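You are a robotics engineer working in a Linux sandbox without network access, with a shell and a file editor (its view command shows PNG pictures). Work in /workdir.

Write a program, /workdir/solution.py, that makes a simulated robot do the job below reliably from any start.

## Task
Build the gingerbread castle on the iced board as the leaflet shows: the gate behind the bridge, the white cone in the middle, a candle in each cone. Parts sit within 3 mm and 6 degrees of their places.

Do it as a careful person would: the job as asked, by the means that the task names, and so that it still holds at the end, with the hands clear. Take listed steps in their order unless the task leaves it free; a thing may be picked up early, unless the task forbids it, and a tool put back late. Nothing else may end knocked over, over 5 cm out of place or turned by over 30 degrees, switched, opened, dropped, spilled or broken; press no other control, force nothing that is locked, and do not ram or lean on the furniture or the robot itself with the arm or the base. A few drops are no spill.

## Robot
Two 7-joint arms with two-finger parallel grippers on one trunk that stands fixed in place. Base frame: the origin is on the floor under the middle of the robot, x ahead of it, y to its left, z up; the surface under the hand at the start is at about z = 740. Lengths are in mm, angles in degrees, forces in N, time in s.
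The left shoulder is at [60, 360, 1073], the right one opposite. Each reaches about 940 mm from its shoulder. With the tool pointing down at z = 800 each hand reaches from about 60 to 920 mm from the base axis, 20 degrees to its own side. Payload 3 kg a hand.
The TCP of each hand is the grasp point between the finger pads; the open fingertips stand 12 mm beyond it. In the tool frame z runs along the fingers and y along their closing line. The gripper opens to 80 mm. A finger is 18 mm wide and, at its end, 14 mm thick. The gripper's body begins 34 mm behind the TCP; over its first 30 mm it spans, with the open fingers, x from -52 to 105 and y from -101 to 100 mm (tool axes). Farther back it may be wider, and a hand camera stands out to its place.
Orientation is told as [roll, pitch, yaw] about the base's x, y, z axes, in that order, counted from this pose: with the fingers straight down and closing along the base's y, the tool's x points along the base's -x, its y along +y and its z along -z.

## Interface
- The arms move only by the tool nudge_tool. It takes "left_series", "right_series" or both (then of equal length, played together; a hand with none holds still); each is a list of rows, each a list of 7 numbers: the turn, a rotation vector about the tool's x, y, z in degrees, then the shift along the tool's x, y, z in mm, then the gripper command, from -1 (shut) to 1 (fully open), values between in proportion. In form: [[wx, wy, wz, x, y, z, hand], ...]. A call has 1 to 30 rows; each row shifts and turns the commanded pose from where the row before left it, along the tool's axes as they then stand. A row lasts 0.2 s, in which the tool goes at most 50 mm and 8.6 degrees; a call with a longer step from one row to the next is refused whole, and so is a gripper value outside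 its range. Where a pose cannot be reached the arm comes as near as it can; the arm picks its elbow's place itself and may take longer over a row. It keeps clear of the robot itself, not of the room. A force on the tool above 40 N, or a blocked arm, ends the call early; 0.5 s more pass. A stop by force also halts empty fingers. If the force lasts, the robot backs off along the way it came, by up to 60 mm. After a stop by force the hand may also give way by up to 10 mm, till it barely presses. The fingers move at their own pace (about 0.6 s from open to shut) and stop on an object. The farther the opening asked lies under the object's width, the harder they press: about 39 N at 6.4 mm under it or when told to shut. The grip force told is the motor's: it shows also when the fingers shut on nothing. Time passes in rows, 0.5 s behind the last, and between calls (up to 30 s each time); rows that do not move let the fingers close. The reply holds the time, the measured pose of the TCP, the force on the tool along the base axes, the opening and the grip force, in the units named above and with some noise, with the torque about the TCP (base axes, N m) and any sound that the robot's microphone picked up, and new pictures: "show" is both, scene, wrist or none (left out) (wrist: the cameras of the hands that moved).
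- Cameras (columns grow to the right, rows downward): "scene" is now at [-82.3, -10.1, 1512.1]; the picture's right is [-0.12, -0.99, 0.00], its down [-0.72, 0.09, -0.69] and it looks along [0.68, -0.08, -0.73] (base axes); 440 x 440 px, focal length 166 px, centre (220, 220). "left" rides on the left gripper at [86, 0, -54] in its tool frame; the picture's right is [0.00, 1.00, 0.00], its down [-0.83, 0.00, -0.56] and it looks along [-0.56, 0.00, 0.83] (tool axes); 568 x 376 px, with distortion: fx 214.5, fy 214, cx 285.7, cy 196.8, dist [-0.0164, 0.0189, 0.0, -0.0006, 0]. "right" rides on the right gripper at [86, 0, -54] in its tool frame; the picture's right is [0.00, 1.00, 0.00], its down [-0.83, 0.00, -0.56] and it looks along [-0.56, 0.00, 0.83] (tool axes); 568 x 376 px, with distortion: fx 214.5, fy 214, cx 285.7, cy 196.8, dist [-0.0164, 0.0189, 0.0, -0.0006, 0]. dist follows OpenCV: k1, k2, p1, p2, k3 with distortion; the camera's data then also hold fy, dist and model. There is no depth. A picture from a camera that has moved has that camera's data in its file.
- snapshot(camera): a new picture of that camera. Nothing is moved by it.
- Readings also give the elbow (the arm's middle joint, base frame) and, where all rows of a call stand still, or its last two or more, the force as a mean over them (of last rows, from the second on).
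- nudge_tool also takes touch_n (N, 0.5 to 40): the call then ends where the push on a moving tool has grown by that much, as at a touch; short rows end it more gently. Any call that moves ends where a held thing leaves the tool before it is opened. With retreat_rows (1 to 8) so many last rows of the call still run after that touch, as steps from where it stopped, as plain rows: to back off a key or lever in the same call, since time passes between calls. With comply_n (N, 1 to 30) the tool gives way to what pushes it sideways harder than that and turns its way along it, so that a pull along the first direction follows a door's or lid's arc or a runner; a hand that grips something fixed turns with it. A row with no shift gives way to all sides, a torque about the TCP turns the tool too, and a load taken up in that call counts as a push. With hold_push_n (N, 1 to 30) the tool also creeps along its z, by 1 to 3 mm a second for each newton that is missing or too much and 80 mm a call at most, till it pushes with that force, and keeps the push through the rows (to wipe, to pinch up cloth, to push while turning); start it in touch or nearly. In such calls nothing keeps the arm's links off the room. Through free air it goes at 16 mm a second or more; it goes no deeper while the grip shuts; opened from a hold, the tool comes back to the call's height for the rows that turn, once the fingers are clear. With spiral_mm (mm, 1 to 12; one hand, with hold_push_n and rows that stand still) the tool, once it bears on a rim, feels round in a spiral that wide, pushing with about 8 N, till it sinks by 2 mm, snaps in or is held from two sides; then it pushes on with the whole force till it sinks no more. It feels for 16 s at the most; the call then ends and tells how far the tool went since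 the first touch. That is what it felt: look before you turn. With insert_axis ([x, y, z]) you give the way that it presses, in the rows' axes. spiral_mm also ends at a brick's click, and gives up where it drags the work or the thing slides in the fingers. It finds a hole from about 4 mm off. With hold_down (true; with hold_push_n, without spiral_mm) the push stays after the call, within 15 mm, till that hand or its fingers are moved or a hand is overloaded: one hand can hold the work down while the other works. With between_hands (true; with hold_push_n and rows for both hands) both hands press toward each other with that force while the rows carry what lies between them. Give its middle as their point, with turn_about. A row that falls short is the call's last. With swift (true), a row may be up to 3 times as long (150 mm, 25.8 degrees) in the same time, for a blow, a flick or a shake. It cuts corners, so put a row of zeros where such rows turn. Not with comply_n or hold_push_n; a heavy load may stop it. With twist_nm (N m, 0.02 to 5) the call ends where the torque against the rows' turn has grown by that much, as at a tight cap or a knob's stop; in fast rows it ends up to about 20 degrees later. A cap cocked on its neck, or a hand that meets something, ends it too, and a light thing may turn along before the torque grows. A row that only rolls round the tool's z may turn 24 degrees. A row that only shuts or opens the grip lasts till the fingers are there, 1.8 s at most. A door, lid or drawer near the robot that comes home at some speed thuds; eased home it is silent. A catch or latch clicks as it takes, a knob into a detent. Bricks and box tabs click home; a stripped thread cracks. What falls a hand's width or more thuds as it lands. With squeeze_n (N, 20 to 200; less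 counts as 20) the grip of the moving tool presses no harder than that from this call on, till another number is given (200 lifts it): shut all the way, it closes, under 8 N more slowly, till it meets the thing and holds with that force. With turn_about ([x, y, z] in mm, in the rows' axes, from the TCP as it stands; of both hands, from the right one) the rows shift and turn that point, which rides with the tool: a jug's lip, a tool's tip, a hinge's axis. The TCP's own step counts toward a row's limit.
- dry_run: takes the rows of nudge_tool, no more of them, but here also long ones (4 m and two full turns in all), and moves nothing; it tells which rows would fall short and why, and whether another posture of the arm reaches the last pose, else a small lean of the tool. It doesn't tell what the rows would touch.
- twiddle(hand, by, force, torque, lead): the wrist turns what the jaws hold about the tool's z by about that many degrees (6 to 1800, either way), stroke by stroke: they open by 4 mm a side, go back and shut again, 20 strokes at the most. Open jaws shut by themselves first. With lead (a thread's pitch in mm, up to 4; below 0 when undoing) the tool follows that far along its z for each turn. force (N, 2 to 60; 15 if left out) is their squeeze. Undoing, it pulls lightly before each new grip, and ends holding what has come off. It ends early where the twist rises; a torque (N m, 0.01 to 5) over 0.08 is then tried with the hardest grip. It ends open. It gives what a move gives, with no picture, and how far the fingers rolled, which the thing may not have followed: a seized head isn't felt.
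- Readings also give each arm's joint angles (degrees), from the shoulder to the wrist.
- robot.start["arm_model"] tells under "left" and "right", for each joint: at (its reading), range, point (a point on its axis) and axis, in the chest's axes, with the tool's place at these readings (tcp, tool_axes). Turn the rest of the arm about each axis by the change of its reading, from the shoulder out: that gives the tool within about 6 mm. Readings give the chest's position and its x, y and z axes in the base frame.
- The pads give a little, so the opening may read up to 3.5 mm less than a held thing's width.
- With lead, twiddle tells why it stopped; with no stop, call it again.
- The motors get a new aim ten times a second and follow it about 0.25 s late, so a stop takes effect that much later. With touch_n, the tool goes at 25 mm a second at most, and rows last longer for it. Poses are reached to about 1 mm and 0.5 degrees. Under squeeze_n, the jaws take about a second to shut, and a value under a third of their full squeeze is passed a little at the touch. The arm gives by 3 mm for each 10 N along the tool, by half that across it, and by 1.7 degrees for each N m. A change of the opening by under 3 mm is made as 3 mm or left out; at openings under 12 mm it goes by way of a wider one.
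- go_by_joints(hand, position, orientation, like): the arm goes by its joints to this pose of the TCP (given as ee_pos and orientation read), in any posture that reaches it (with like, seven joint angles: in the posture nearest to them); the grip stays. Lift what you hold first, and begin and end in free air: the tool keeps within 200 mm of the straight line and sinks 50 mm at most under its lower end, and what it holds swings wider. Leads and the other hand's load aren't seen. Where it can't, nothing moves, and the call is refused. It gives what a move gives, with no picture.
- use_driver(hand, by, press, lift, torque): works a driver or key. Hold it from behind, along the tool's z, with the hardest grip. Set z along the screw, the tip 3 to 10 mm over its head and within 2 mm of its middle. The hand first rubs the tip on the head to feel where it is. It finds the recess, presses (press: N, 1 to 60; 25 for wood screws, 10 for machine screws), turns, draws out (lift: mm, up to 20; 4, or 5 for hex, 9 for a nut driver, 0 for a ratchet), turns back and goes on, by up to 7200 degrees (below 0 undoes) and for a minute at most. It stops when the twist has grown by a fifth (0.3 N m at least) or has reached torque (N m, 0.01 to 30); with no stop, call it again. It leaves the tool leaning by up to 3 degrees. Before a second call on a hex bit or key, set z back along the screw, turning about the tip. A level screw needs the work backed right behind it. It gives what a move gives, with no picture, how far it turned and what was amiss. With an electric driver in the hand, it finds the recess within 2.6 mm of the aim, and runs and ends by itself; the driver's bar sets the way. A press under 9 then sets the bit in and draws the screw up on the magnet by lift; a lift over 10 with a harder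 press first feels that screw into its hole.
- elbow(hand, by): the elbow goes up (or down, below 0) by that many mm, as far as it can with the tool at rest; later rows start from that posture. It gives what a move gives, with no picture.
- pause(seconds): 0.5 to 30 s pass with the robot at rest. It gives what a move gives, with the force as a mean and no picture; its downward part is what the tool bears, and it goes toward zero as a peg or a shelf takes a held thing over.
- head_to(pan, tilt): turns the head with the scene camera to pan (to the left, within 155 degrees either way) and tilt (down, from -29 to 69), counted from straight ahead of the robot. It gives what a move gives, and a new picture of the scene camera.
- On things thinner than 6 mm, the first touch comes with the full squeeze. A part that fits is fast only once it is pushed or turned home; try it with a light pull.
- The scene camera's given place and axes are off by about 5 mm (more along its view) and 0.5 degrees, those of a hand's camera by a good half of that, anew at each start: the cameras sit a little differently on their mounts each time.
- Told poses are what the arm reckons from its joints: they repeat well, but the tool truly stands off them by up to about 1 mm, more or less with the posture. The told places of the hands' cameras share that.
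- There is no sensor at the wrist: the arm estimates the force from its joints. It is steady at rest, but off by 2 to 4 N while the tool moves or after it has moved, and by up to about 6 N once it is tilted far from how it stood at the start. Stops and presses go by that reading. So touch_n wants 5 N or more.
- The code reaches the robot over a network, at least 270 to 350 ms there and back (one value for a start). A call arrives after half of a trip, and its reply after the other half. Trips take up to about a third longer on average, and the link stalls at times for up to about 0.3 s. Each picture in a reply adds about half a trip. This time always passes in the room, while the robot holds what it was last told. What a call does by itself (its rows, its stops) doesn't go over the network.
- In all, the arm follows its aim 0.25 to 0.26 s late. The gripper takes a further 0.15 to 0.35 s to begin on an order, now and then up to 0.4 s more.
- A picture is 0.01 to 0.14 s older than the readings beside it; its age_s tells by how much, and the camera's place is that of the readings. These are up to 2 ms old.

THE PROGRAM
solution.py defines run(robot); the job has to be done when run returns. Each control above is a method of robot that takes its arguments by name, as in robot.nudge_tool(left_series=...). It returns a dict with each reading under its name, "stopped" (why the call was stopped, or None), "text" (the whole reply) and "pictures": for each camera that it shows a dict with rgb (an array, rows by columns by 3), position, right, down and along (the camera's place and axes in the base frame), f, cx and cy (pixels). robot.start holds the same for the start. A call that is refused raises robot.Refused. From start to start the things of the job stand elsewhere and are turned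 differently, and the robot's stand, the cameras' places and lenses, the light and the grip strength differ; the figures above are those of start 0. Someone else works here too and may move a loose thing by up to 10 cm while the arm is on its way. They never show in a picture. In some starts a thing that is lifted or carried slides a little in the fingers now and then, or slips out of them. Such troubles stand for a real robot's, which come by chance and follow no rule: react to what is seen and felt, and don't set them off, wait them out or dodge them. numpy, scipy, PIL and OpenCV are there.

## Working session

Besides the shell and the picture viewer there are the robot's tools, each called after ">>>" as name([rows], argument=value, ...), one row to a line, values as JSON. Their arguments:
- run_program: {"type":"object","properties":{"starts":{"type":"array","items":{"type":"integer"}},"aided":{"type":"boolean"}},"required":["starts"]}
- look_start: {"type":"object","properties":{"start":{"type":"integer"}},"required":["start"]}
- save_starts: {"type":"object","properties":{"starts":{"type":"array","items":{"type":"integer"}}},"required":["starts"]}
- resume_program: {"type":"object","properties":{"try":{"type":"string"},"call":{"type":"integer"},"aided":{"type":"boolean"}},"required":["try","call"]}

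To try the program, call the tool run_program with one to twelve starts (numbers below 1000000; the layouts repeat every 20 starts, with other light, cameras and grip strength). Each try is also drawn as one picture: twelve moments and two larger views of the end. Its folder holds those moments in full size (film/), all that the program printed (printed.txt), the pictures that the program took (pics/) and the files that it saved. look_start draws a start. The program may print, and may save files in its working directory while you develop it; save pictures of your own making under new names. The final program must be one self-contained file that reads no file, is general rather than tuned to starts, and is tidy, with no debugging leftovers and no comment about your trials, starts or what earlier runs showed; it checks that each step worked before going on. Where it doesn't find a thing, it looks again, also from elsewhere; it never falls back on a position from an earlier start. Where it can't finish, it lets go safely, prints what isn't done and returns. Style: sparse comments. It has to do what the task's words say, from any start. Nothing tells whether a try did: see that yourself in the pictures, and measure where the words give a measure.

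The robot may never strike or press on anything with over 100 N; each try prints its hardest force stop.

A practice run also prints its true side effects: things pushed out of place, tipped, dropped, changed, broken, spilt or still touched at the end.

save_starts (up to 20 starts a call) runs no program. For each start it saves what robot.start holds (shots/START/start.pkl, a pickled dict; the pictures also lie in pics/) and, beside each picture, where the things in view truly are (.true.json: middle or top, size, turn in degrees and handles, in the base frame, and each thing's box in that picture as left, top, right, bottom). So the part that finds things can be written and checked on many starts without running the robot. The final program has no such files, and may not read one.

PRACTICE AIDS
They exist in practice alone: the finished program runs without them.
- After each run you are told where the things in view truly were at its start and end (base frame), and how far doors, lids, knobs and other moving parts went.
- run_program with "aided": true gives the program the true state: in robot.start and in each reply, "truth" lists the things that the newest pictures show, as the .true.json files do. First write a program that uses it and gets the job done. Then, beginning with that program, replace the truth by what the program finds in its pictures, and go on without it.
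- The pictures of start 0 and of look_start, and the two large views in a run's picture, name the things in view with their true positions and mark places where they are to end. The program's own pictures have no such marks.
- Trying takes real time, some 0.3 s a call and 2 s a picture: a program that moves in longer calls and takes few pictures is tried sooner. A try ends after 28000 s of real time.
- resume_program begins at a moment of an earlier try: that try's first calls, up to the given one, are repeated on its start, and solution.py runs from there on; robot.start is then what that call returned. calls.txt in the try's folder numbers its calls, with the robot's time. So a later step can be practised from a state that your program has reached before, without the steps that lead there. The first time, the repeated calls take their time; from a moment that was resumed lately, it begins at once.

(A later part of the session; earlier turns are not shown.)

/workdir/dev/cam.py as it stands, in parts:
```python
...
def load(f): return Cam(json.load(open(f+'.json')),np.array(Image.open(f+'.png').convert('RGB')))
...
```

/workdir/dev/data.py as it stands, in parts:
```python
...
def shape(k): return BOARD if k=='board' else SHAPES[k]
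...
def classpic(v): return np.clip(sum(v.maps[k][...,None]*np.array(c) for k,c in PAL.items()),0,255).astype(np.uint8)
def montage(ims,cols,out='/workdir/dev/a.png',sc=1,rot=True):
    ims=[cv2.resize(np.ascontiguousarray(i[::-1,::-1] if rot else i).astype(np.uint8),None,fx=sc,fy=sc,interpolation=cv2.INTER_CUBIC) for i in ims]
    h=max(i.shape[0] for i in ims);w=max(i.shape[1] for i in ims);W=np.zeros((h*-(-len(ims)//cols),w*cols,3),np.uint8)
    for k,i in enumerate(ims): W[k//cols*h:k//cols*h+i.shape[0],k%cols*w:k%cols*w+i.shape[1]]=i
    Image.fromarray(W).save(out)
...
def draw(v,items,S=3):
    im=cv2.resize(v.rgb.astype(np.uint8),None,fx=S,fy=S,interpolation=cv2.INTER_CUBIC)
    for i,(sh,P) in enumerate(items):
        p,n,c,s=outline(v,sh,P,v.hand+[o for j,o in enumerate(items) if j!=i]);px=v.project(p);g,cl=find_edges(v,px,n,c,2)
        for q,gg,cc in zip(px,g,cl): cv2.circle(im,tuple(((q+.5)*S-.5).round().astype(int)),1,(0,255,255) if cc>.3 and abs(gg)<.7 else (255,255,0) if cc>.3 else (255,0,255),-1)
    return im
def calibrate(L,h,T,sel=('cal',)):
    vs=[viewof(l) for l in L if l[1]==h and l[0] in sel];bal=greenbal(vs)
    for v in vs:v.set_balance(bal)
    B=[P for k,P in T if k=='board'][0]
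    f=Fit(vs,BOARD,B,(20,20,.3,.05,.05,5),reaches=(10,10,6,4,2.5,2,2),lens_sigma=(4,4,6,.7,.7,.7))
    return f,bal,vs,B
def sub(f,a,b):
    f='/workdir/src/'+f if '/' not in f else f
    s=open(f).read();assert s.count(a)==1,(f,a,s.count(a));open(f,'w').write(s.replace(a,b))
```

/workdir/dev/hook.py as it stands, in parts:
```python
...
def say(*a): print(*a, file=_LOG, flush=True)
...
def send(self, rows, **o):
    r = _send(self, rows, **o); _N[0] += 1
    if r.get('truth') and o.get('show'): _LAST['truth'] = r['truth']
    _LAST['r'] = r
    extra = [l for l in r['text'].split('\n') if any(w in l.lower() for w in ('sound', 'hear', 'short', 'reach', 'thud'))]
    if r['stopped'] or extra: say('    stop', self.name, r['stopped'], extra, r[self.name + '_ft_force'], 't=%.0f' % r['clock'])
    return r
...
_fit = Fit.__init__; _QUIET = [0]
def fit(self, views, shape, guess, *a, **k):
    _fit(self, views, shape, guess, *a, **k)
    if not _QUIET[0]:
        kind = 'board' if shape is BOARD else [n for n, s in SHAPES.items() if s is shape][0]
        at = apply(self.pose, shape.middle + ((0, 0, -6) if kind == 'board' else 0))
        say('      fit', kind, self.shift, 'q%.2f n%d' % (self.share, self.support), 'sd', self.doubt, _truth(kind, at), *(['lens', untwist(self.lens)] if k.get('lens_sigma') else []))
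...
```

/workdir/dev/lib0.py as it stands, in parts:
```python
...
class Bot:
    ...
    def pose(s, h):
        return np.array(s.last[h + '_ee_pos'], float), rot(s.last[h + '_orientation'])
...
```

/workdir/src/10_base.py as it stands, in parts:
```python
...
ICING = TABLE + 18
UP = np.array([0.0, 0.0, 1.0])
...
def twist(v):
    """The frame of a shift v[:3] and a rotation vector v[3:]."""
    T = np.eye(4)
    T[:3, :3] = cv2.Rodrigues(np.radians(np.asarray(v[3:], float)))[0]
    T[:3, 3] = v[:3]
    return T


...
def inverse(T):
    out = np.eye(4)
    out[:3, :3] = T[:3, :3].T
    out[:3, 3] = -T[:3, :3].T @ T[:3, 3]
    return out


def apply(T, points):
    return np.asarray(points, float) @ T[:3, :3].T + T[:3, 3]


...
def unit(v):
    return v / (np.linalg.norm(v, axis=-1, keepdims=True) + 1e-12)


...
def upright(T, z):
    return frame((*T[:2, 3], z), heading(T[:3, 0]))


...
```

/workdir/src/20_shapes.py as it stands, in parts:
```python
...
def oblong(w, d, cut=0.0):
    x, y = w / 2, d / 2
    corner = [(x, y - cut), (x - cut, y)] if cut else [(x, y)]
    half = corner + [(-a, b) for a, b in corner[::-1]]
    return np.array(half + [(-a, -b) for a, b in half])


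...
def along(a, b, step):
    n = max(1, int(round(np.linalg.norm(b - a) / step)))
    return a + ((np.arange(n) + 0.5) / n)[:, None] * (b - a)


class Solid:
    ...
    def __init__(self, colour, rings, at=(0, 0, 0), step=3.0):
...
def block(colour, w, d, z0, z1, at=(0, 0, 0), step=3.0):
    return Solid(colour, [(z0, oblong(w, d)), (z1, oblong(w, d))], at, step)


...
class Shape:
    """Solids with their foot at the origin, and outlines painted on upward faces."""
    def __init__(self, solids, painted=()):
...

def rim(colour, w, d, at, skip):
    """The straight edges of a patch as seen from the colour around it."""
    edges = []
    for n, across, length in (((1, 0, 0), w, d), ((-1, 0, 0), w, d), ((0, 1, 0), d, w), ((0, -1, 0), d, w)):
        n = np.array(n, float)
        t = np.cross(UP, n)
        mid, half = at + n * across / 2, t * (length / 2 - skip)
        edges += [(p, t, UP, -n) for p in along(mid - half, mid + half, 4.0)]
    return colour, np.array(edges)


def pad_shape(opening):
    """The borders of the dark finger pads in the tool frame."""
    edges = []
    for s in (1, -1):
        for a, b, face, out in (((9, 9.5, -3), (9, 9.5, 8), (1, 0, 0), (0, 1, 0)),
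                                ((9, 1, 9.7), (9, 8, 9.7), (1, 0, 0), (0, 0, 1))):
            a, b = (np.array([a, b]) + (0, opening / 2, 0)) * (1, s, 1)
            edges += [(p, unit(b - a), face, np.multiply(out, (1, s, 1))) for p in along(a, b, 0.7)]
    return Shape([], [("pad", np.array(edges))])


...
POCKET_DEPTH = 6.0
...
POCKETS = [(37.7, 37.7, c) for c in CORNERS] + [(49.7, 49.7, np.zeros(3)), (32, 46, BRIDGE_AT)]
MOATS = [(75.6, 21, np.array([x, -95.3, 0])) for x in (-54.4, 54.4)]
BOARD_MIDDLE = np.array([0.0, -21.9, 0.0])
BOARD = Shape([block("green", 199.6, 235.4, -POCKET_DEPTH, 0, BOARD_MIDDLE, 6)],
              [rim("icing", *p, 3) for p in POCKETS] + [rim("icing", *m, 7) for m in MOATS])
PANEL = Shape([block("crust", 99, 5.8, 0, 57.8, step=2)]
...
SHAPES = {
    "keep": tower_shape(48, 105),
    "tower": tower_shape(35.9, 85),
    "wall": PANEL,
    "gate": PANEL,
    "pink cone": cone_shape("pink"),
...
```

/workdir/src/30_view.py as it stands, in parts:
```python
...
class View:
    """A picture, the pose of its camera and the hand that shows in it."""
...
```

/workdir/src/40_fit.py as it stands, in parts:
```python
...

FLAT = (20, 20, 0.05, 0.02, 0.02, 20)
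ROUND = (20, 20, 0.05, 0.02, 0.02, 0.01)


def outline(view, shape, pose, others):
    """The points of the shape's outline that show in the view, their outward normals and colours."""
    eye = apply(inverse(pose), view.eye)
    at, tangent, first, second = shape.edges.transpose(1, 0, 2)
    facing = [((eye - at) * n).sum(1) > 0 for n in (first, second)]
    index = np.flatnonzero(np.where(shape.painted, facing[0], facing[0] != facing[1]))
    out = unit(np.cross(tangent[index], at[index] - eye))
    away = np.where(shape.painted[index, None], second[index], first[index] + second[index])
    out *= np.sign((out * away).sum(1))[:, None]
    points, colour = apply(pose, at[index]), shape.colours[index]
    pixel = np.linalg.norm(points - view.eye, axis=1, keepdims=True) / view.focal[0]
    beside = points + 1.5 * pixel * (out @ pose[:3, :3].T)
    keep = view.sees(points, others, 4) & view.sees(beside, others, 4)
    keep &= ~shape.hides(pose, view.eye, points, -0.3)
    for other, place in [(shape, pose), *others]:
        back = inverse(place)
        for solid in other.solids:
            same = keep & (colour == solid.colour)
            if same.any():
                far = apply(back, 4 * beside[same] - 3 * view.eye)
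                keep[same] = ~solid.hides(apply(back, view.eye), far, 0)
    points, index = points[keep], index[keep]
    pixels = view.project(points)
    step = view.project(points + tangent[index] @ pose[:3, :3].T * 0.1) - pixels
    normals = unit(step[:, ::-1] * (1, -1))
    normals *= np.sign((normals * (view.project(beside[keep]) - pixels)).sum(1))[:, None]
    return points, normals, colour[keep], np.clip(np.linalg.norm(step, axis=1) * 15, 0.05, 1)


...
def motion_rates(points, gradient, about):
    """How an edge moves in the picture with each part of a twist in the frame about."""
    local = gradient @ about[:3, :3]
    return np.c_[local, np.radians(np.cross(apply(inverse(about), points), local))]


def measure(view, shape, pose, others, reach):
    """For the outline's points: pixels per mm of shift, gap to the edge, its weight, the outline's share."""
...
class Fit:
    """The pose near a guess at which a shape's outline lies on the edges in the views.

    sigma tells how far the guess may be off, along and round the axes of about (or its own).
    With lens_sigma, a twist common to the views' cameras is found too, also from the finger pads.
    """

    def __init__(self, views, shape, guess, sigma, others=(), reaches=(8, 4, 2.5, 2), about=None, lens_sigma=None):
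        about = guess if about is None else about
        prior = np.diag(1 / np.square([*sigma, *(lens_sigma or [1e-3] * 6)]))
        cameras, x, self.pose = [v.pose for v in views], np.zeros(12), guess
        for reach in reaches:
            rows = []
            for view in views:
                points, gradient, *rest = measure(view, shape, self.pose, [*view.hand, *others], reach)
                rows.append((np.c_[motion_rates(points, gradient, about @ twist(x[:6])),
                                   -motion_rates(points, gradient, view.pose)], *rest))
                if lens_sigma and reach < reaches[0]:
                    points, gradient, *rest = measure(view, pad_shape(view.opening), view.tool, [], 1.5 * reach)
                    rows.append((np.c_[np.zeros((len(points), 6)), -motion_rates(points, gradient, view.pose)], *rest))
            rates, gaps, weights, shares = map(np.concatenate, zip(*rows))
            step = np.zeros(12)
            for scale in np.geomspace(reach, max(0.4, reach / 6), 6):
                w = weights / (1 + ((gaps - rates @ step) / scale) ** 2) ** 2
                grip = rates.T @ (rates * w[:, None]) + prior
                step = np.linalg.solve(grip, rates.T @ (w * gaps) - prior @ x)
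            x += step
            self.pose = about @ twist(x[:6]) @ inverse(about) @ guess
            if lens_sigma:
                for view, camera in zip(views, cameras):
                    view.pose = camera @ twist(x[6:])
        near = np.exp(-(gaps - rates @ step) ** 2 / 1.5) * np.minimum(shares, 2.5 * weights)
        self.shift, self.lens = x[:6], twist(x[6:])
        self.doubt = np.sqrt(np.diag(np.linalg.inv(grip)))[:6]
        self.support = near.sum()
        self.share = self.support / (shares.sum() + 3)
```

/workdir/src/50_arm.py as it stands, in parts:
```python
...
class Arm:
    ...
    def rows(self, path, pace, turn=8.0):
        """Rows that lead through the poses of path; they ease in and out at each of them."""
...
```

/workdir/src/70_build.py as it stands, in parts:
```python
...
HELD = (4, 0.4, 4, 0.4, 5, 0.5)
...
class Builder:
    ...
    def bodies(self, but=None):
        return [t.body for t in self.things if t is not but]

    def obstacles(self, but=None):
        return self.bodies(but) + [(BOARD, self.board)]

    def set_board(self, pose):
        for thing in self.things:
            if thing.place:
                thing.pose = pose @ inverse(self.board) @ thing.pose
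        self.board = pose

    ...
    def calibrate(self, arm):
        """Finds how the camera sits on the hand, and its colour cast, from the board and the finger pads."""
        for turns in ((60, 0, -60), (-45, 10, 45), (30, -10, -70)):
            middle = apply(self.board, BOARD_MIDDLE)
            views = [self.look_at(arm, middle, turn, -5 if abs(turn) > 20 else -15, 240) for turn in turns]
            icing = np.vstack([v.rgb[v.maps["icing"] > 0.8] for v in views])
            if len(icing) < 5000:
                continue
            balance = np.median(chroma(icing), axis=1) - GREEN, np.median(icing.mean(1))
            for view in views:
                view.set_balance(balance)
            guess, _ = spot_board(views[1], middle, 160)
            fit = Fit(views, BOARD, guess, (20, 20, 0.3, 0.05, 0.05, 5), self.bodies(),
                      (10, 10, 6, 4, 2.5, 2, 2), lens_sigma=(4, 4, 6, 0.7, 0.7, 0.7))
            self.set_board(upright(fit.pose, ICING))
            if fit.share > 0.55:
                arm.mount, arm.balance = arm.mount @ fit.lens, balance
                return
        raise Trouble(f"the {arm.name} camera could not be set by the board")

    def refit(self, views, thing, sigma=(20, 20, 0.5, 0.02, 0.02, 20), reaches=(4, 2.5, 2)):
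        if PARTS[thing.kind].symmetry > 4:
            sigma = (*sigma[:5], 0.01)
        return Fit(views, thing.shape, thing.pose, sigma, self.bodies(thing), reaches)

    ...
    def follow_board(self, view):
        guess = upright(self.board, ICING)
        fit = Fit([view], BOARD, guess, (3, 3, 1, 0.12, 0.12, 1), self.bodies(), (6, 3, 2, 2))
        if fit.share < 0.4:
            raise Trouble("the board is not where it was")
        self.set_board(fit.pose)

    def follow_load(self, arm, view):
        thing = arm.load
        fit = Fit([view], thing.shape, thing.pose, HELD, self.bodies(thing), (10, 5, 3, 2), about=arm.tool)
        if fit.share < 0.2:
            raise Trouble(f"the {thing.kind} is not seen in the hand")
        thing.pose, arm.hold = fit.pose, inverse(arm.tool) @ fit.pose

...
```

```bash
cd /workdir; wc -l src/*; cat runs/007_start0/log.txt | cut -c1-190
```

```text
  100 src/10_base.py
  170 src/20_shapes.py
  114 src/30_view.py
  107 src/40_fit.py
  141 src/45_find.py
   97 src/50_arm.py
  140 src/60_plan.py
  336 src/70_build.py
 1205 total
  look 1 right [557.3 -54.7 898.2] [  0.   -4.8 -33.7] open 79.9 t=6
  look 2 right [ 532.1 -125.1  885.6] [ -0.2 -14.9  26.5] open 79.9 t=10
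  look 3 right [ 604.5 -149.3  898.5] [-0.  -5.2 86.1] open 79.9 t=15
      fit board [-1.9  3.9 -0.1 -0.  -0.  -1.3] q0.86 n1166 sd [0.1 0.1 0.2 0.  0.  0.1] T(d[ 0.3 -0.8  0.1] yaw-85 tilt0) lens [ 0.1  1.5 -7.2 -0.4 -0.1  0.2]
  look 4 right [ 504.  -392.6  953.9] [-0.3 -5.1 -3.9] open 79.9 t=20
  look 5 right [ 602.8 -406.8  959.2] [ 0.1 19.7 55.7] open 79.9 t=25
  look 6 right [ 589.4 -362.   954.8] [ -0.1  10.  -64. ] open 79.9 t=31
  search 2.5s [('wall', 569, -389, 744, 84, 0), ('wall', 742, -405, 744, 84, 0), ('wall', 627, -394, 744, 84, 0), ('gate', 685, -400, 744, 84, 0), ('candle', 503, -382, 744, 0, 0), ('candle'
  look 7 left [ 549.8 -106.1  897.2] [ 0.2 -4.8 20.7] open 79.9 t=42
  look 8 left [542.6 -32.8 886. ] [ -0.1 -15.2 -38.7] open 79.9 t=46
  look 9 left [617.1 -25.1 898.4] [  0.   -4.9 -99.5] open 79.9 t=50
      fit board [ 5.6  3.5 -0.2 -0.  -0.  -1.3] q0.87 n1182 sd [0.1 0.1 0.2 0.  0.  0.1] T(d[ 0.3 -0.1  0.2] yaw-85 tilt0) lens [-0.3  1.7  1.7 -0.4 -0.1  0.1]
  look 10 left [504.5 252.6 953.4] [ -0.1  -5.2 -13.1] open 79.9 t=56
  look 11 left [605.5 236.9 959.7] [ -0.1  20.1 -73.6] open 79.9 t=60
  look 12 left [578.6 198.2 954.9] [ 0.  10.1 46.5] open 79.9 t=66
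  search 2.4s [('keep', 735, 217, 744, -2, 0), ('tower', 651, 131, 744, 87, 0), ('tower', 731, 127, 744, -92, 0), ('tower', 659, 311, 744, -2, 0), ('tower', 739, 307, 744, -92, 0), ('pink co
  look 13 left [568.9 291.4 913.7] [  0.2  -4.7 -58.3] open 79.9 t=74
  search 3.0s [('keep', 735, 217, 744, -2, 0), ('tower', 651, 131, 744, 87, 0), ('tower', 660, 311, 744, -2, 0), ('tower', 731, 127, 744, -92, 0), ('tower', 739, 307, 744, -93, 0), ('pink co
PLAN 0 keep left direct cost 0.0 grasp 0 [  0. -93.] [  0.  -85.3] short 0.0 0.0s
  look 14 left [735.5 217.7 890. ] [  0.1  -0.2 -93. ] open 70.0 t=82
      fit keep [-0.3 -0.  -0.1  0.  -0.  -0. ] q0.85 n127 sd [0.2 0.1 0.3 0.  0.  0.5] T(d[ 0.5  0.8 -0.4] yaw-93 tilt0)
    feel False err [0.4 0.1 0.1] [-0.1 -0.2  0. ] F [-0.9, 0.4, 0.5]
  look 15 left [735.7 218.2 831.7] [  0.1  -0.2 -93. ] open 70.0 t=86
      fit keep [ 0.1  0.2  0.1  0.  -0.   0.2] q0.78 n114 sd [0.2 0.1 0.1 0.  0.  0.3] T(d[ 0.3  0.9 -0.6] yaw-93 tilt0)
  look 16 left [629.8 -83.8 948.1] [ -0.1   0.1 -85.4] open 48.1 t=95
      fit keep [ 0.   0.1 -0.   0.1 -0.2 -0.1] q0.85 n138 sd [0.2 0.1 0.1 0.1 0.2 0.3] T(d[0.3 0.8 0. ] yaw-85 tilt0)
      fit board [-0.  -0.1  0.3 -0.  -0.   0. ] q0.88 n307 sd [0.1 0.1 0.3 0.1 0.1 0.1] T(d[ 0.4 -0.1 -0.3] yaw-85 tilt0)
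  look 17 left [628.6 -84.2 858.2] [ -0.1   0.1 -85.4] open 48.1 t=98
      fit keep [-0.2 -0.   0.1  0.1  0.1  0.1] q0.81 n125 sd [0.2 0.1 0.1 0.1 0.2 0.3] T(d[0.5 0.4 0. ] yaw-85 tilt0)
      fit board [-0.2 -0.1  0.1 -0.  -0.   0. ] q0.87 n284 sd [0.1 0.1 0.1 0.1 0.1 0.1] T(d[ 0.5 -0.3 -0.1] yaw-85 tilt0)
    feel False err [ 0.2 -0.7  1.3] [-0.1 -0.3  0.1] F [-0.7, -0.8, 2.7]
  look 18 left [629.4 -84.  897.8] [  0.2  -0.4 -85.4] open 61.9 t=107
      fit board [-0.3  0.1  0.2 -0.   0.   0. ] q0.88 n296 sd [0.1 0.1 0.2 0.1 0.1 0.1] T(d[ 0.4 -0.6 -0.2] yaw-85 tilt0)
      fit keep [ 1.4  0.1 -0.4 -0.2 -0.2 -0.1] q0.84 n133 sd [0.6 0.4 0.3 0.2 0.4 0.4] T(d[ 0.2  0.8 -0.3] yaw-85 tilt0)
PLAN 3 tower right direct cost 1.9 grasp 0 [ 0.  87.2] [-0.  94.7] short 0.0 0.1s
  look 19 right [652.3 130.4 867. ] [ 0.1  0.3 86.8] open 57.1 t=118
      fit tower [ 0.9  0.2 -0.  -0.  -0.   0.1] q0.80 n108 sd [0.4 0.1 0.4 0.  0.  0.6] T(d[ 0.8  0.3 -0.5] yaw87 tilt0)
    feel False err [-0.1 -0.3  0. ] [-0.1 -0.2 -0.4] F [0.0, 0.3, 0.2]
  look 20 right [651.1 132.5 812.2] [ 0.1 -0.2 87.8] open 57.1 t=122
      fit tower [ 0.1 -0.  -0.3  0.  -0.   0. ] q0.67 n85 sd [0.3 0.1 0.2 0.  0.  0.6] T(d[ 0.7  0.2 -0.2] yaw87 tilt0)
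  look 21 right [ 695.3 -140.6  959.3] [-0.2 -0.2 94.5] open 36.0 t=130
      fit tower [ 0.2  0.  -0.2  0.   0.1 -0. ] q0.72 n76 sd [0.4 0.1 0.3 0.2 0.3 0.4] T(d[ 0.7 -0.5  0.5] yaw94 tilt0)
      fit board [-0.7  0.1  0.1 -0.  -0.   0. ] q0.82 n215 sd [0.3 0.3 0.4 0.1 0.1 0.1] T(d[ 0.4 -1.3 -0.1] yaw-85 tilt0)
  look 22 right [ 696.5 -140.5  839.1] [-0.1 -0.1 94.6] open 36.0 t=134
      fit tower [-0.  -0.  -0.   0.1 -0.1  0. ] q0.77 n83 sd [0.4 0.1 0.3 0.2 0.3 0.4] T(d[ 0.4 -0.6  0.7] yaw94 tilt0)
      fit board [ 0.7  0.4 -0.2  0.   0.   0. ] q0.76 n178 sd [0.2 0.2 0.3 0.1 0.1 0.1] T(d[-0.  -0.6  0.2] yaw-85 tilt0)
    stop right stopped in row 6 (right hand): the force on the tool changed by as much as was asked; the commanded pose now lies on the row's line, as far along as the tool got [] [1.3, 0.2,
    feel True err [0.4 0.3 1.7] [ 0.2 -0.   0.3] F [1.3, 0.2, -0.2]
  look 23 right [ 697.1 -140.3  876.5] [-0.1 -0.1 94.5] open 50.0 t=143
      fit board [-0.3 -0.2 -0.1  0.  -0.   0. ] q0.73 n204 sd [0.3 0.2 0.3 0.1 0.1 0.1] T(d[ 0.2 -0.9  0.1] yaw-85 tilt0)
      fit tower [ 0.2 -0.9  0.2 -0.1 -0.2 -0.2] q0.72 n97 sd [0.7 0.4 0.5 0.3 0.5 0.8] T(d[ 0.6 -0.1 -0.6] yaw94 tilt0)
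PLAN 4 tower left direct cost 0.5 grasp 1 [ 0.  -3.1] [ -0.  -85.2] short 0.0 0.1s
  look 24 left [739.7 308.4 868.1] [-0.1  0.4 -2.9] open 58.0 t=152
      fit tower [-0.1 -0.   0.1  0.  -0.   0.4] q0.87 n119 sd [0.1 0.3 0.3 0.  0.  0.5] T(d[ 0.2  1.  -0.6] yaw-93 tilt0)
    feel False err [ 0.2 -0.2  0.3] [ 0.1 -0.1  0.3] F [-0.4, 0.1, 0.6]
  look 25 left [740.  308.  812.5] [-0.1 -0.1 -2.9] open 58.0 t=156
      fit tower [-0.1 -0.1 -0.2  0.  -0.   0.1] q0.85 n98 sd [0.1 0.2 0.1 0.  0.  0.4] T(d[ 0.3  0.8 -0.4] yaw-93 tilt0)
  look 26 left [686.2 -16.3 961. ] [  0.   -0.6 -85. ] open 36.0 t=166
      fit tower [ 0.1  0.1  0.1  0.1  0.  -0.1] q0.84 n96 sd [0.3 0.1 0.2 0.2 0.2 0.3] T(d[-0.2  0.1  0.2] yaw-175 tilt0)
      fit board [ 0.7 -0.3  0.3 -0.  -0.  -0.1] q0.85 n220 sd [0.2 0.3 0.4 0.1 0.1 0.1] T(d[ 0.5 -0.2 -0.3] yaw-85 tilt0)
  look 27 left [686.4 -17.1 839.2] [  0.1  -0.1 -85.4] open 36.0 t=169
      fit tower [ 0.1 -0.  -0.   0.1 -0.  -0.1] q0.75 n91 sd [0.3 0.1 0.2 0.2 0.3 0.4] T(d[ 0.7  0.6 -0. ] yaw-175 tilt0)
      fit board [-0.4  0.5  0.6 -0.   0.   0.2] q0.76 n173 sd [0.2 0.3 0.3 0.1 0.1 0.1] T(d[ 0.  -0.6 -0.6] yaw-85 tilt0)
    feel False err [ 0.2 -0.   1.2] [ 0.1 -0.   0.1] F [-0.3, -0.3, 3.2]
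  look 28 left [685.5 -17.3 877.5] [  0.2   0.3 -85.4] open 50.0 t=178
      fit board [ 0.5 -0.6  0.5  0.   0.  -0.1] q0.71 n171 sd [0.3 0.3 0.3 0.1 0.1 0.1] T(d[ 0.6 -0.  -0.5] yaw-85 tilt0)
      fit tower [-0.1  0.9 -0.6  0.8 -0.3 -0.2] q0.85 n109 sd [0.4 0.6 0.5 0.4 0.3 0.7] T(d[ 0.8  1.6 -0.4] yaw-175 tilt0)
PLAN 2 tower left direct cost 0.0 grasp 3 [  0.  -92.6] [  0.  -85.3] short 0.0 0.1s
  look 29 left [660.4 312.3 867.8] [  0.2  -0.3 -92.5] open 58.0 t=184
      fit tower [-0.2 -0.2 -0.3 -0.   0.   0.2] q0.88 n120 sd [0.1 0.3 0.3 0.  0.  0.6] T(d[ 0.2  0.4 -0.2] yaw-3 tilt0)
    feel False err [0.4 0.2 0.1] [0.1 0.1 0.1] F [0.4, -0.2, 1.0]
  look 30 left [660.1 312.1 811.9] [ -0.1   0.1 -92.6] open 58.0 t=188
      fit tower [ 0.2 -0.5 -0.2 -0.   0.   0.7] q0.70 n94 sd [0.1 0.3 0.2 0.  0.  0.6] T(d[-0.   1.  -0.1] yaw-3 tilt0)
  look 31 left [ 572.2 -149.9  958.4] [  0.1   0.  -85.4] open 36.0 t=197
      fit tower [ 0.9  0.1 -0.4 -0.1 -0.1  0. ] q0.79 n107 sd [0.2 0.1 0.2 0.1 0.2 0.3] T(d[0.6 0.2 0. ] yaw5 tilt0)
      fit board [-0.3  0.1 -0.2 -0.   0.  -0. ] q0.92 n191 sd [0.2 0.1 0.4 0.1 0.1 0.1] T(d[ 0.5 -0.3  0.2] yaw-85 tilt0)
  look 32 left [ 572.  -150.   838.1] [  0.    0.1 -85.4] open 36.0 t=201
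      fit tower [ 0. -0. -0.  0.  0.  0.] q0.74 n99 sd [0.3 0.1 0.2 0.2 0.3 0.3] T(d[0.9 0.2 0.3] yaw5 tilt0)
      fit board [ 0.2  0.3  0.   0.  -0.  -0. ] q0.87 n105 sd [0.3 0.2 0.4 0.1 0.1 0.1] T(d[ 0.2 -0.1 -0. ] yaw-85 tilt0)
    stop left stopped in row 6 (left hand): the force on the tool changed by as much as was asked; the commanded pose now lies on the row's line, as far along as the tool got [] [0.3, -0.1, 
    feel True err [0.5 0.2 1.4] [-0.  -0.   0.1] F [0.3, -0.1, 2.6]
  look 33 left [ 573.  -150.   876.8] [  0.    0.1 -85.4] open 50.0 t=210
      fit board [-0.4 -0.  -0.2  0.   0.   0. ] q0.85 n116 sd [0.2 0.1 0.3 0.1 0.1 0.1] T(d[ 0.2 -0.5  0.2] yaw-85 tilt0)
      fit tower [ 0.4 -1.5 -0.2 -1.   0.2  0.2] q0.85 n115 sd [0.4 0.5 0.5 0.4 0.3 0.7] T(d[ 0.6  1.2 -0. ] yaw5 tilt0)
PLAN 1 tower left direct cost 0.0 grasp 0 [  0.  -92.4] [  0.  -85.3] short 0.0 0.0s
  look 34 left [730.2 128.2 870.5] [ -0.2   0.2 -92.2] open 58.0 t=215
      fit tower [-0.5 -0.1  0.1  0.  -0.  -0.3] q0.74 n101 sd [0.3 0.1 0.4 0.  0.  0.6] T(d[ 0.7  0.6 -0.6] yaw-93 tilt0)
    feel False err [ 0.3 -0.   0.7] [-0.2  0.2 -0.1] F [-0.6, -0.3, 0.6]
  look 35 left [731.6 128.3 811.8] [  0.2   0.2 -92.6] open 58.0 t=220
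      fit tower [ 0.1  0.2 -0.  -0.  -0.   0.1] q0.72 n88 sd [0.3 0.1 0.1 0.  0.  0.4] T(d[ 0.5  0.7 -0.6] yaw-93 tilt0)
  look 36 left [562.9 -26.8 958.3] [  0.    0.1 -85.5] open 36.0 t=228
      fit tower [-0.   0.   0.1  0.2 -0.1 -0.1] q0.79 n91 sd [0.3 0.1 0.2 0.2 0.2 0.3] T(d[ 0.1 -0.1  0. ] yaw-85 tilt0)
      fit board [-2.  -0.6 -0.1  0.  -0.  -0. ] q0.71 n136 sd [0.2 0.2 0.6 0.1 0.1 0.2] T(d[ 1.  -2.5  0.1] yaw-85 tilt0)
  look 37 left [561.6 -25.  837.9] [  0.    0.1 -85.5] open 36.0 t=232
      fit tower [-0.  -0.  -0.   0.1 -0.1  0. ] q0.81 n97 sd [0.3 0.1 0.2 0.2 0.3 0.4] T(d[ 0.5  0.1 -0.6] yaw-85 tilt0)
      fit board [-0.4  0.1 -0.  -0.  -0.   0. ] q0.65 n94 sd [0.2 0.2 0.2 0.1 0.1 0.1] T(d[ 0.9 -2.9  0. ] yaw-85 tilt0)
    stop left stopped in row 5 (left hand): the force on the tool changed by as much as was asked; the commanded pose now lies on the row's line, as far along as the tool got [] [-0.5, -0.8,
    feel True err [-0.3 -0.7  7.3] [0.1 0.2 0.2] F [-0.5, -0.8, 0.8]
TROUBLE the tower does not go in
```

```bash
cd /workdir; cat >> dev/data.py <<'E'
def loadv(run,n):
    d=pickle.load(open(glob.glob(f'/workdir/runs/{run}*/v/{n:03d}.pkl')[0],'rb'))
    return View(d['pic'],d['tool']@d['mount'],d['bal'],d['tool'],d['opening']),d
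def itemsof(d): return [(SHAPES[k],P) for k,P,_,_ in d['things']]+[(BOARD,d['board'])]
E
cat > dev/show.py <<'E'
# show.py run cols scale n1 n2 ... [-r raw] [-c class]
exec(open('/workdir/dev/data.py').read())
a=sys.argv[1:];ims=[];S=float(a[2])
for n in a[3:]:
    if n[0]=='-': continue
    run,n=(n.split(':') if ':' in n else (a[0],n));v,d=loadv(run,int(n))
    ims.append(cv2.resize(classpic(v) if '-c' in a else v.rgb,None,fx=S,fy=S,interpolation=cv2.INTER_CUBIC).clip(0,255) if '-r' in a or '-c' in a else draw(v,itemsof(d),S))
montage(ims,int(a[1]))
E
python3 dev/show.py 007 1 2.4 36 37
```

```text
(no output)
```

View /workdir/dev/a.png

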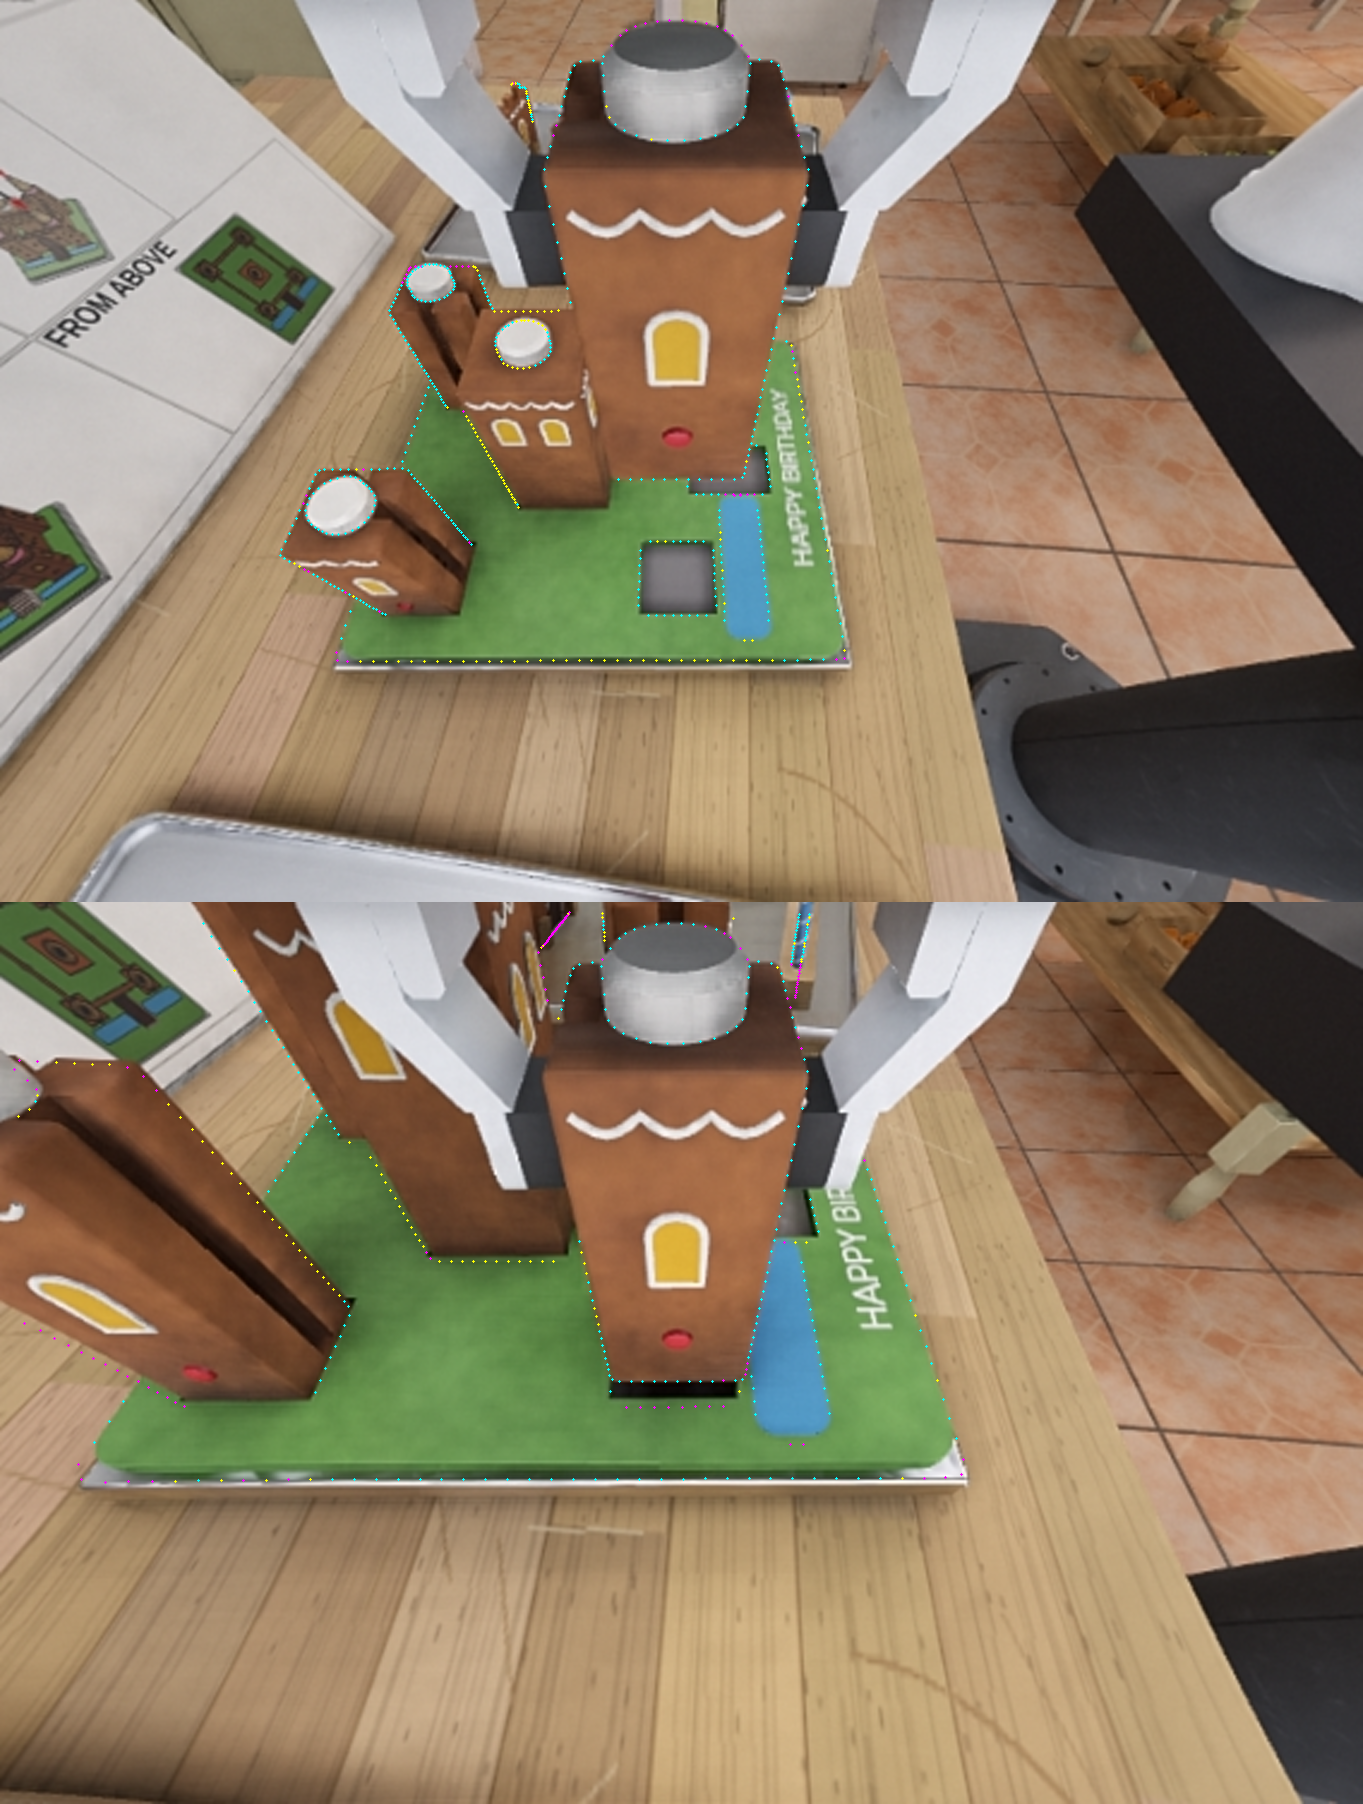

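```bash
cd /workdir; python3 - <<'E'
exec(open('/workdir/dev/data.py').read())
s=open('src/20_shapes.py').read()
a=s.index('def rim(');b=s.index('def pad_shape')
s=s[:a]+'''def rim(w, d, at, radius, side):
    """The border of a patch with round corners, for the icing inside it (side 1) or round it (side -1)."""
    arcs = np.radians(np.arange(0, 360, 90)[:, None] + np.linspace(0, 90, 4))
    centres = oblong(w - 2 * radius, d - 2 * radius)
    points = (centres[:, None] + radius * np.stack([np.cos(arcs), np.sin(arcs)], -1)).reshape(-1, 2)
    points = np.c_[points, np.zeros(len(points))] + at
    edges = [(p, unit(b - a), UP, side * np.cross(unit(b - a), UP))
             for a, b in zip(points, np.roll(points, -1, 0)) if np.linalg.norm(b - a) > 2
             for p in along(a, b, 3 if side < 0 else 8)]
    return "icing", np.array(edges)


'''+s[b:]
open('src/20_shapes.py','w').write(s)
sub('20_shapes.py','''BOARD = Shape([block("green", 199.6, 235.4, -POCKET_DEPTH, 0, BOARD_MIDDLE, 6)],
              [rim("icing", *p, 3) for p in POCKETS] + [rim("icing", *m, 7) for m in MOATS])''','''BOARD = Shape([block("", 199.6, 235.4, -POCKET_DEPTH, 0, BOARD_MIDDLE, 6)],
              [rim(199.6, 235.4, BOARD_MIDDLE, 8, 1)]
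              + [rim(*p, 1, -1) for p in POCKETS] + [rim(*m, 6, -1) for m in MOATS])''')
sub('40_fit.py','index = np.flatnonzero(np.where(shape.painted, facing[0], facing[0] != facing[1]))','index = np.flatnonzero(np.where(shape.painted, facing[0], facing[0] != facing[1]) & (shape.colours != ""))')
sub('40_fit.py','''    """The pose near a guess at which a shape's outline lies on the edges in the views.

    sigma tells how far the guess may be off, along and round the axes of about (or its own).''','''    """The motion that lays the outlines of bodies, pairs of shape and pose, on the edges in the views.

    sigma tells how far they may be off, along and round the axes of about (or of the first body).''')
sub('40_fit.py','''    def __init__(self, views, shape, guess, sigma, others=(), reaches=(8, 4, 2.5, 2), about=None, lens_sigma=None):
        about = guess if about is None else about
''','''    def __init__(self, views, bodies, sigma, others, reaches, about=None, lens_sigma=None):
        about = bodies[0][1] if about is None else about
''')
sub('40_fit.py','cameras, x, self.pose = [v.pose for v in views], np.zeros(12), guess','cameras, x, moved = [v.pose for v in views], np.zeros(12), bodies')
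sub('40_fit.py','''                points, gradient, *rest = measure(view, shape, self.pose, [*view.hand, *others], reach)
                rows.append((np.c_[motion_rates(points, gradient, about @ twist(x[:6])),
                                   -motion_rates(points, gradient, view.pose)], *rest))
''','''                for k, body in enumerate(moved):
                    around = [*view.hand, *others, *moved[:k], *moved[k + 1:]]
                    points, gradient, *rest = measure(view, *body, around, reach)
                    rows.append((np.c_[motion_rates(points, gradient, about @ twist(x[:6])),
                                       -motion_rates(points, gradient, view.pose)], *rest))
''')
sub('40_fit.py','''            self.pose = about @ twist(x[:6]) @ inverse(about) @ guess
''','''            moved = [(shape, about @ twist(x[:6]) @ inverse(about) @ pose) for shape, pose in bodies]
''')
sub('40_fit.py','self.shift, self.lens = x[:6], twist(x[6:])','self.pose, self.shift, self.lens = moved[0][1], x[:6], twist(x[6:])')
sub('40_fit.py','''FLAT = (20, 20, 0.05, 0.02, 0.02, 20)
ROUND = (20, 20, 0.05, 0.02, 0.02, 0.01)


''','')
f='70_build.py'
sub(f,'Fit(views, BOARD, guess, (20','Fit(views, [(BOARD, guess)], (20')
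sub(f,'Fit(views, thing.shape, thing.pose, sigma, self.bodies(thing), reaches)','Fit(views, [thing.body], sigma, self.obstacles(thing), reaches)')
sub(f,'''        guess = upright(self.board, ICING)
        fit = Fit([view], BOARD, guess, (3, 3, 1, 0.12, 0.12, 1), self.bodies(), (6, 3, 2, 2))
''','''        self.set_board(upright(self.board, ICING))
        castle = [(BOARD, self.board)] + [t.body for t in self.things if t.place]
        loose = [t.body for t in self.things if not t.place]
        fit = Fit([view], castle, (0.7, 0.7, 0.5, 0.08, 0.08, 0.15), loose, (3, 2, 2))
''')
sub(f,'Fit([view], thing.shape, thing.pose, HELD, self.bodies(thing),','Fit([view], [thing.body], HELD, self.obstacles(thing),')
sub('/workdir/dev/hook.py','''def fit(self, views, shape, guess, *a, **k):
    _fit(self, views, shape, guess, *a, **k)''','''def fit(self, views, bodies, *a, **k):
    _fit(self, views, bodies, *a, **k); shape = bodies[0][0]''')
sub('/workdir/dev/hook.py',"say('    stop', self.name, r['stopped'], extra,","say('    stop', self.name, str(r['stopped']).split('; the commanded')[0].replace('the force on the tool changed by as much as was asked','touch'), extra,")
sub('/workdir/dev/data.py','Fit(vs,BOARD,B,(20,20,.3,.05,.05,5),reaches=','Fit(vs,[(BOARD,B)],(20,20,.3,.05,.05,5),[],reaches=')
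E
cat > dev/t.py <<'E'
exec(open('/workdir/dev/data.py').read())
import time
B0=loadv('007',14)[1]['board'];R=collections.defaultdict(list)
for n in (1,2,3,7,8,9,16,17,18,21,22,23,26,27,28,31,32,33,36,37):
    v,d=loadv('007',n)
    if n<10: d2=loadv('007',19 if n<4 else 14)[1];v=View(d['pic'],d['tool']@d2['mount'],d2['bal'],d['tool'],80);d['things']=[]
    M=B0@inverse(d['board'])
    castle=[(BOARD,B0)]+[(SHAPES[k],M@P) for k,P,pl,_ in d['things'] if pl is not None];loose=[(SHAPES[k],P) for k,P,pl,_ in d['things'] if pl is None]
    t=time.time();f=Fit([v],castle,(0.7, 0.7, 0.5, 0.08, 0.08, 0.15),loose,(3,2,2));t=time.time()-t
    g=Fit([v],castle[:1],(0.7, 0.7, 0.5, 0.08, 0.08, 0.15),loose+castle[1:],(3,2,2))
    print(n,f.shift,'%.2f %d %.2fs'%(f.share,f.support,t),g.shift,'%.2f %d'%(g.share,g.support))
    p,G,gap,w,s=measure(v,BOARD,g.pose,v.hand+loose+castle[1:],3);loc=apply(inverse(g.pose),p);ei=np.linalg.norm(loc[:,None]-BOARD.edges[None,:,0],axis=2).argmin(1)
    for l,e,gg,ww,GG in zip(loc,BOARD.edges[ei],gap,w,G):
        o=e[3];near=(g.pose[:3,:3]@o)@(v.eye-apply(g.pose,l))>0;curved=abs(o).max()<.99
        kind='out' if abs(l[0])>94 or l[1]>88 or l[1]<-130 else 'moat' if l[1]<-83 and abs(l[0])>16.3 else 'pocket'
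        R[kind,'curved' if curved else 'near' if near else 'far'].append((gg/np.linalg.norm(GG[:]),ww))
for k,x in sorted(R.items()):
    x=np.array(x);y=x[x[:,1]>.3,0];print(k,len(x),len(y),np.percentile(y,[10,50,90]))
E
python3 dev/t.py
```

```text
1 [-0.66  0.07 -0.15 -0.01 -0.02  0.09] 0.86 452 0.03s [-0.66  0.07 -0.15 -0.01 -0.02  0.09] 0.86 452
2 [-0.83  0.21 -0.3  -0.    0.   -0.01] 0.88 444 0.02s [-0.83  0.21 -0.3  -0.    0.   -0.01] 0.88 444
3 [-0.57  0.09  0.03  0.   -0.   -0.01] 0.87 450 0.01s [-0.57  0.09  0.03  0.   -0.   -0.01] 0.87 450
7 [-0.02  0.03 -0.33 -0.   -0.01 -0.01] 0.91 474 0.01s [-0.02  0.03 -0.33 -0.   -0.01 -0.01] 0.91 474
8 [-0.1   0.05 -0.32 -0.03  0.    0.01] 0.86 443 0.02s [-0.1   0.05 -0.32 -0.03  0.    0.01] 0.86 443
9 [-0.18 -0.02  0.24 -0.02 -0.   -0.02] 0.86 448 0.01s [-0.18 -0.02  0.24 -0.02 -0.   -0.02] 0.86 448
16 [-0.03 -0.08  0.14 -0.01 -0.    0.02] 0.89 404 0.03s [-0.03 -0.08  0.14 -0.01 -0.    0.02] 0.89 404
17 [-0.23 -0.23  0.11 -0.02 -0.01  0.04] 0.87 370 0.03s [-0.23 -0.23  0.11 -0.02 -0.01  0.04] 0.87 370
18 [-0.38  0.08  0.3  -0.08  0.06  0.03] 0.84 479 0.05s [-0.48 -0.09  0.17 -0.01  0.01  0.03] 0.88 379
21 [-0.8   0.03 -0.04 -0.04  0.02 -0.01] 0.86 373 0.05s [-0.9   0.06  0.23 -0.    0.    0.01] 0.86 296
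22 [-0.34  0.37  0.01 -0.01 -0.01  0.05] 0.75 262 0.05s [-0.33  0.25 -0.01  0.01 -0.01  0.05] 0.74 224
23 [-0.24  0.65  0.43 -0.05 -0.    0.19] 0.74 417 0.07s [-0.72  0.08 -0.05  0.01  0.    0.01] 0.79 272
26 [-0.03  0.06  0.47 -0.04  0.02 -0.01] 0.83 353 0.08s [-0.13 -0.18  0.24 -0.02 -0.   -0.02] 0.82 279
27 [-0.35  0.53  0.43 -0.07  0.01  0.05] 0.72 251 0.07s [-0.4  -0.16  0.37 -0.03  0.02  0.08] 0.76 227
28 [-0.22  0.22  0.51 -0.11 -0.03  0.17] 0.79 490 0.09s [-0.02 -0.51  0.29 -0.02  0.01  0.07] 0.74 234
31 [-0.24 -0.13  0.18 -0.    0.01  0.06] 0.85 422 0.10s [-0.19 -0.17 -0.1  -0.    0.01 -0.01] 0.90 244
32 [ 0.36  0.22 -0.09 -0.04  0.05 -0.13] 0.80 210 0.07s [-0.06  0.11  0.01  0.01 -0.01 -0.02] 0.84 141
33 [-0.07  0.32 -0.18  0.01  0.05  0.21] 0.78 389 0.11s [-0.42  0.11 -0.23  0.01  0.01 -0.01] 0.86 160
36 [-0.21 -0.19  0.25 -0.02 -0.02  0.18] 0.85 394 0.12s [ 0.09 -0.42 -0.06 -0.   -0.    0.02] 0.86 177
37 [-0.46 -0.13  0.06 -0.06 -0.01  0.17] 0.79 205 0.09s [-0.17 -0.33 -0.08 -0.02  0.    0.06] 0.77 122
('moat', 'curved') 409 379 [-0.18  0.28  1.14]
('moat', 'far') 780 775 [0.02 0.33 0.62]
('moat', 'near') 875 833 [-0.23 -0.07  0.09]
('out', 'curved') 185 183 [-0.72 -0.3   0.26]
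('out', 'far') 1089 1072 [-0.35 -0.01  0.37]
('out', 'near') 385 334 [-0.01  0.6   1.92]
('pocket', 'far') 1832 1674 [-0.37 -0.05  0.22]
('pocket', 'near') 1935 1787 [-0.19  0.11  2.57]
```

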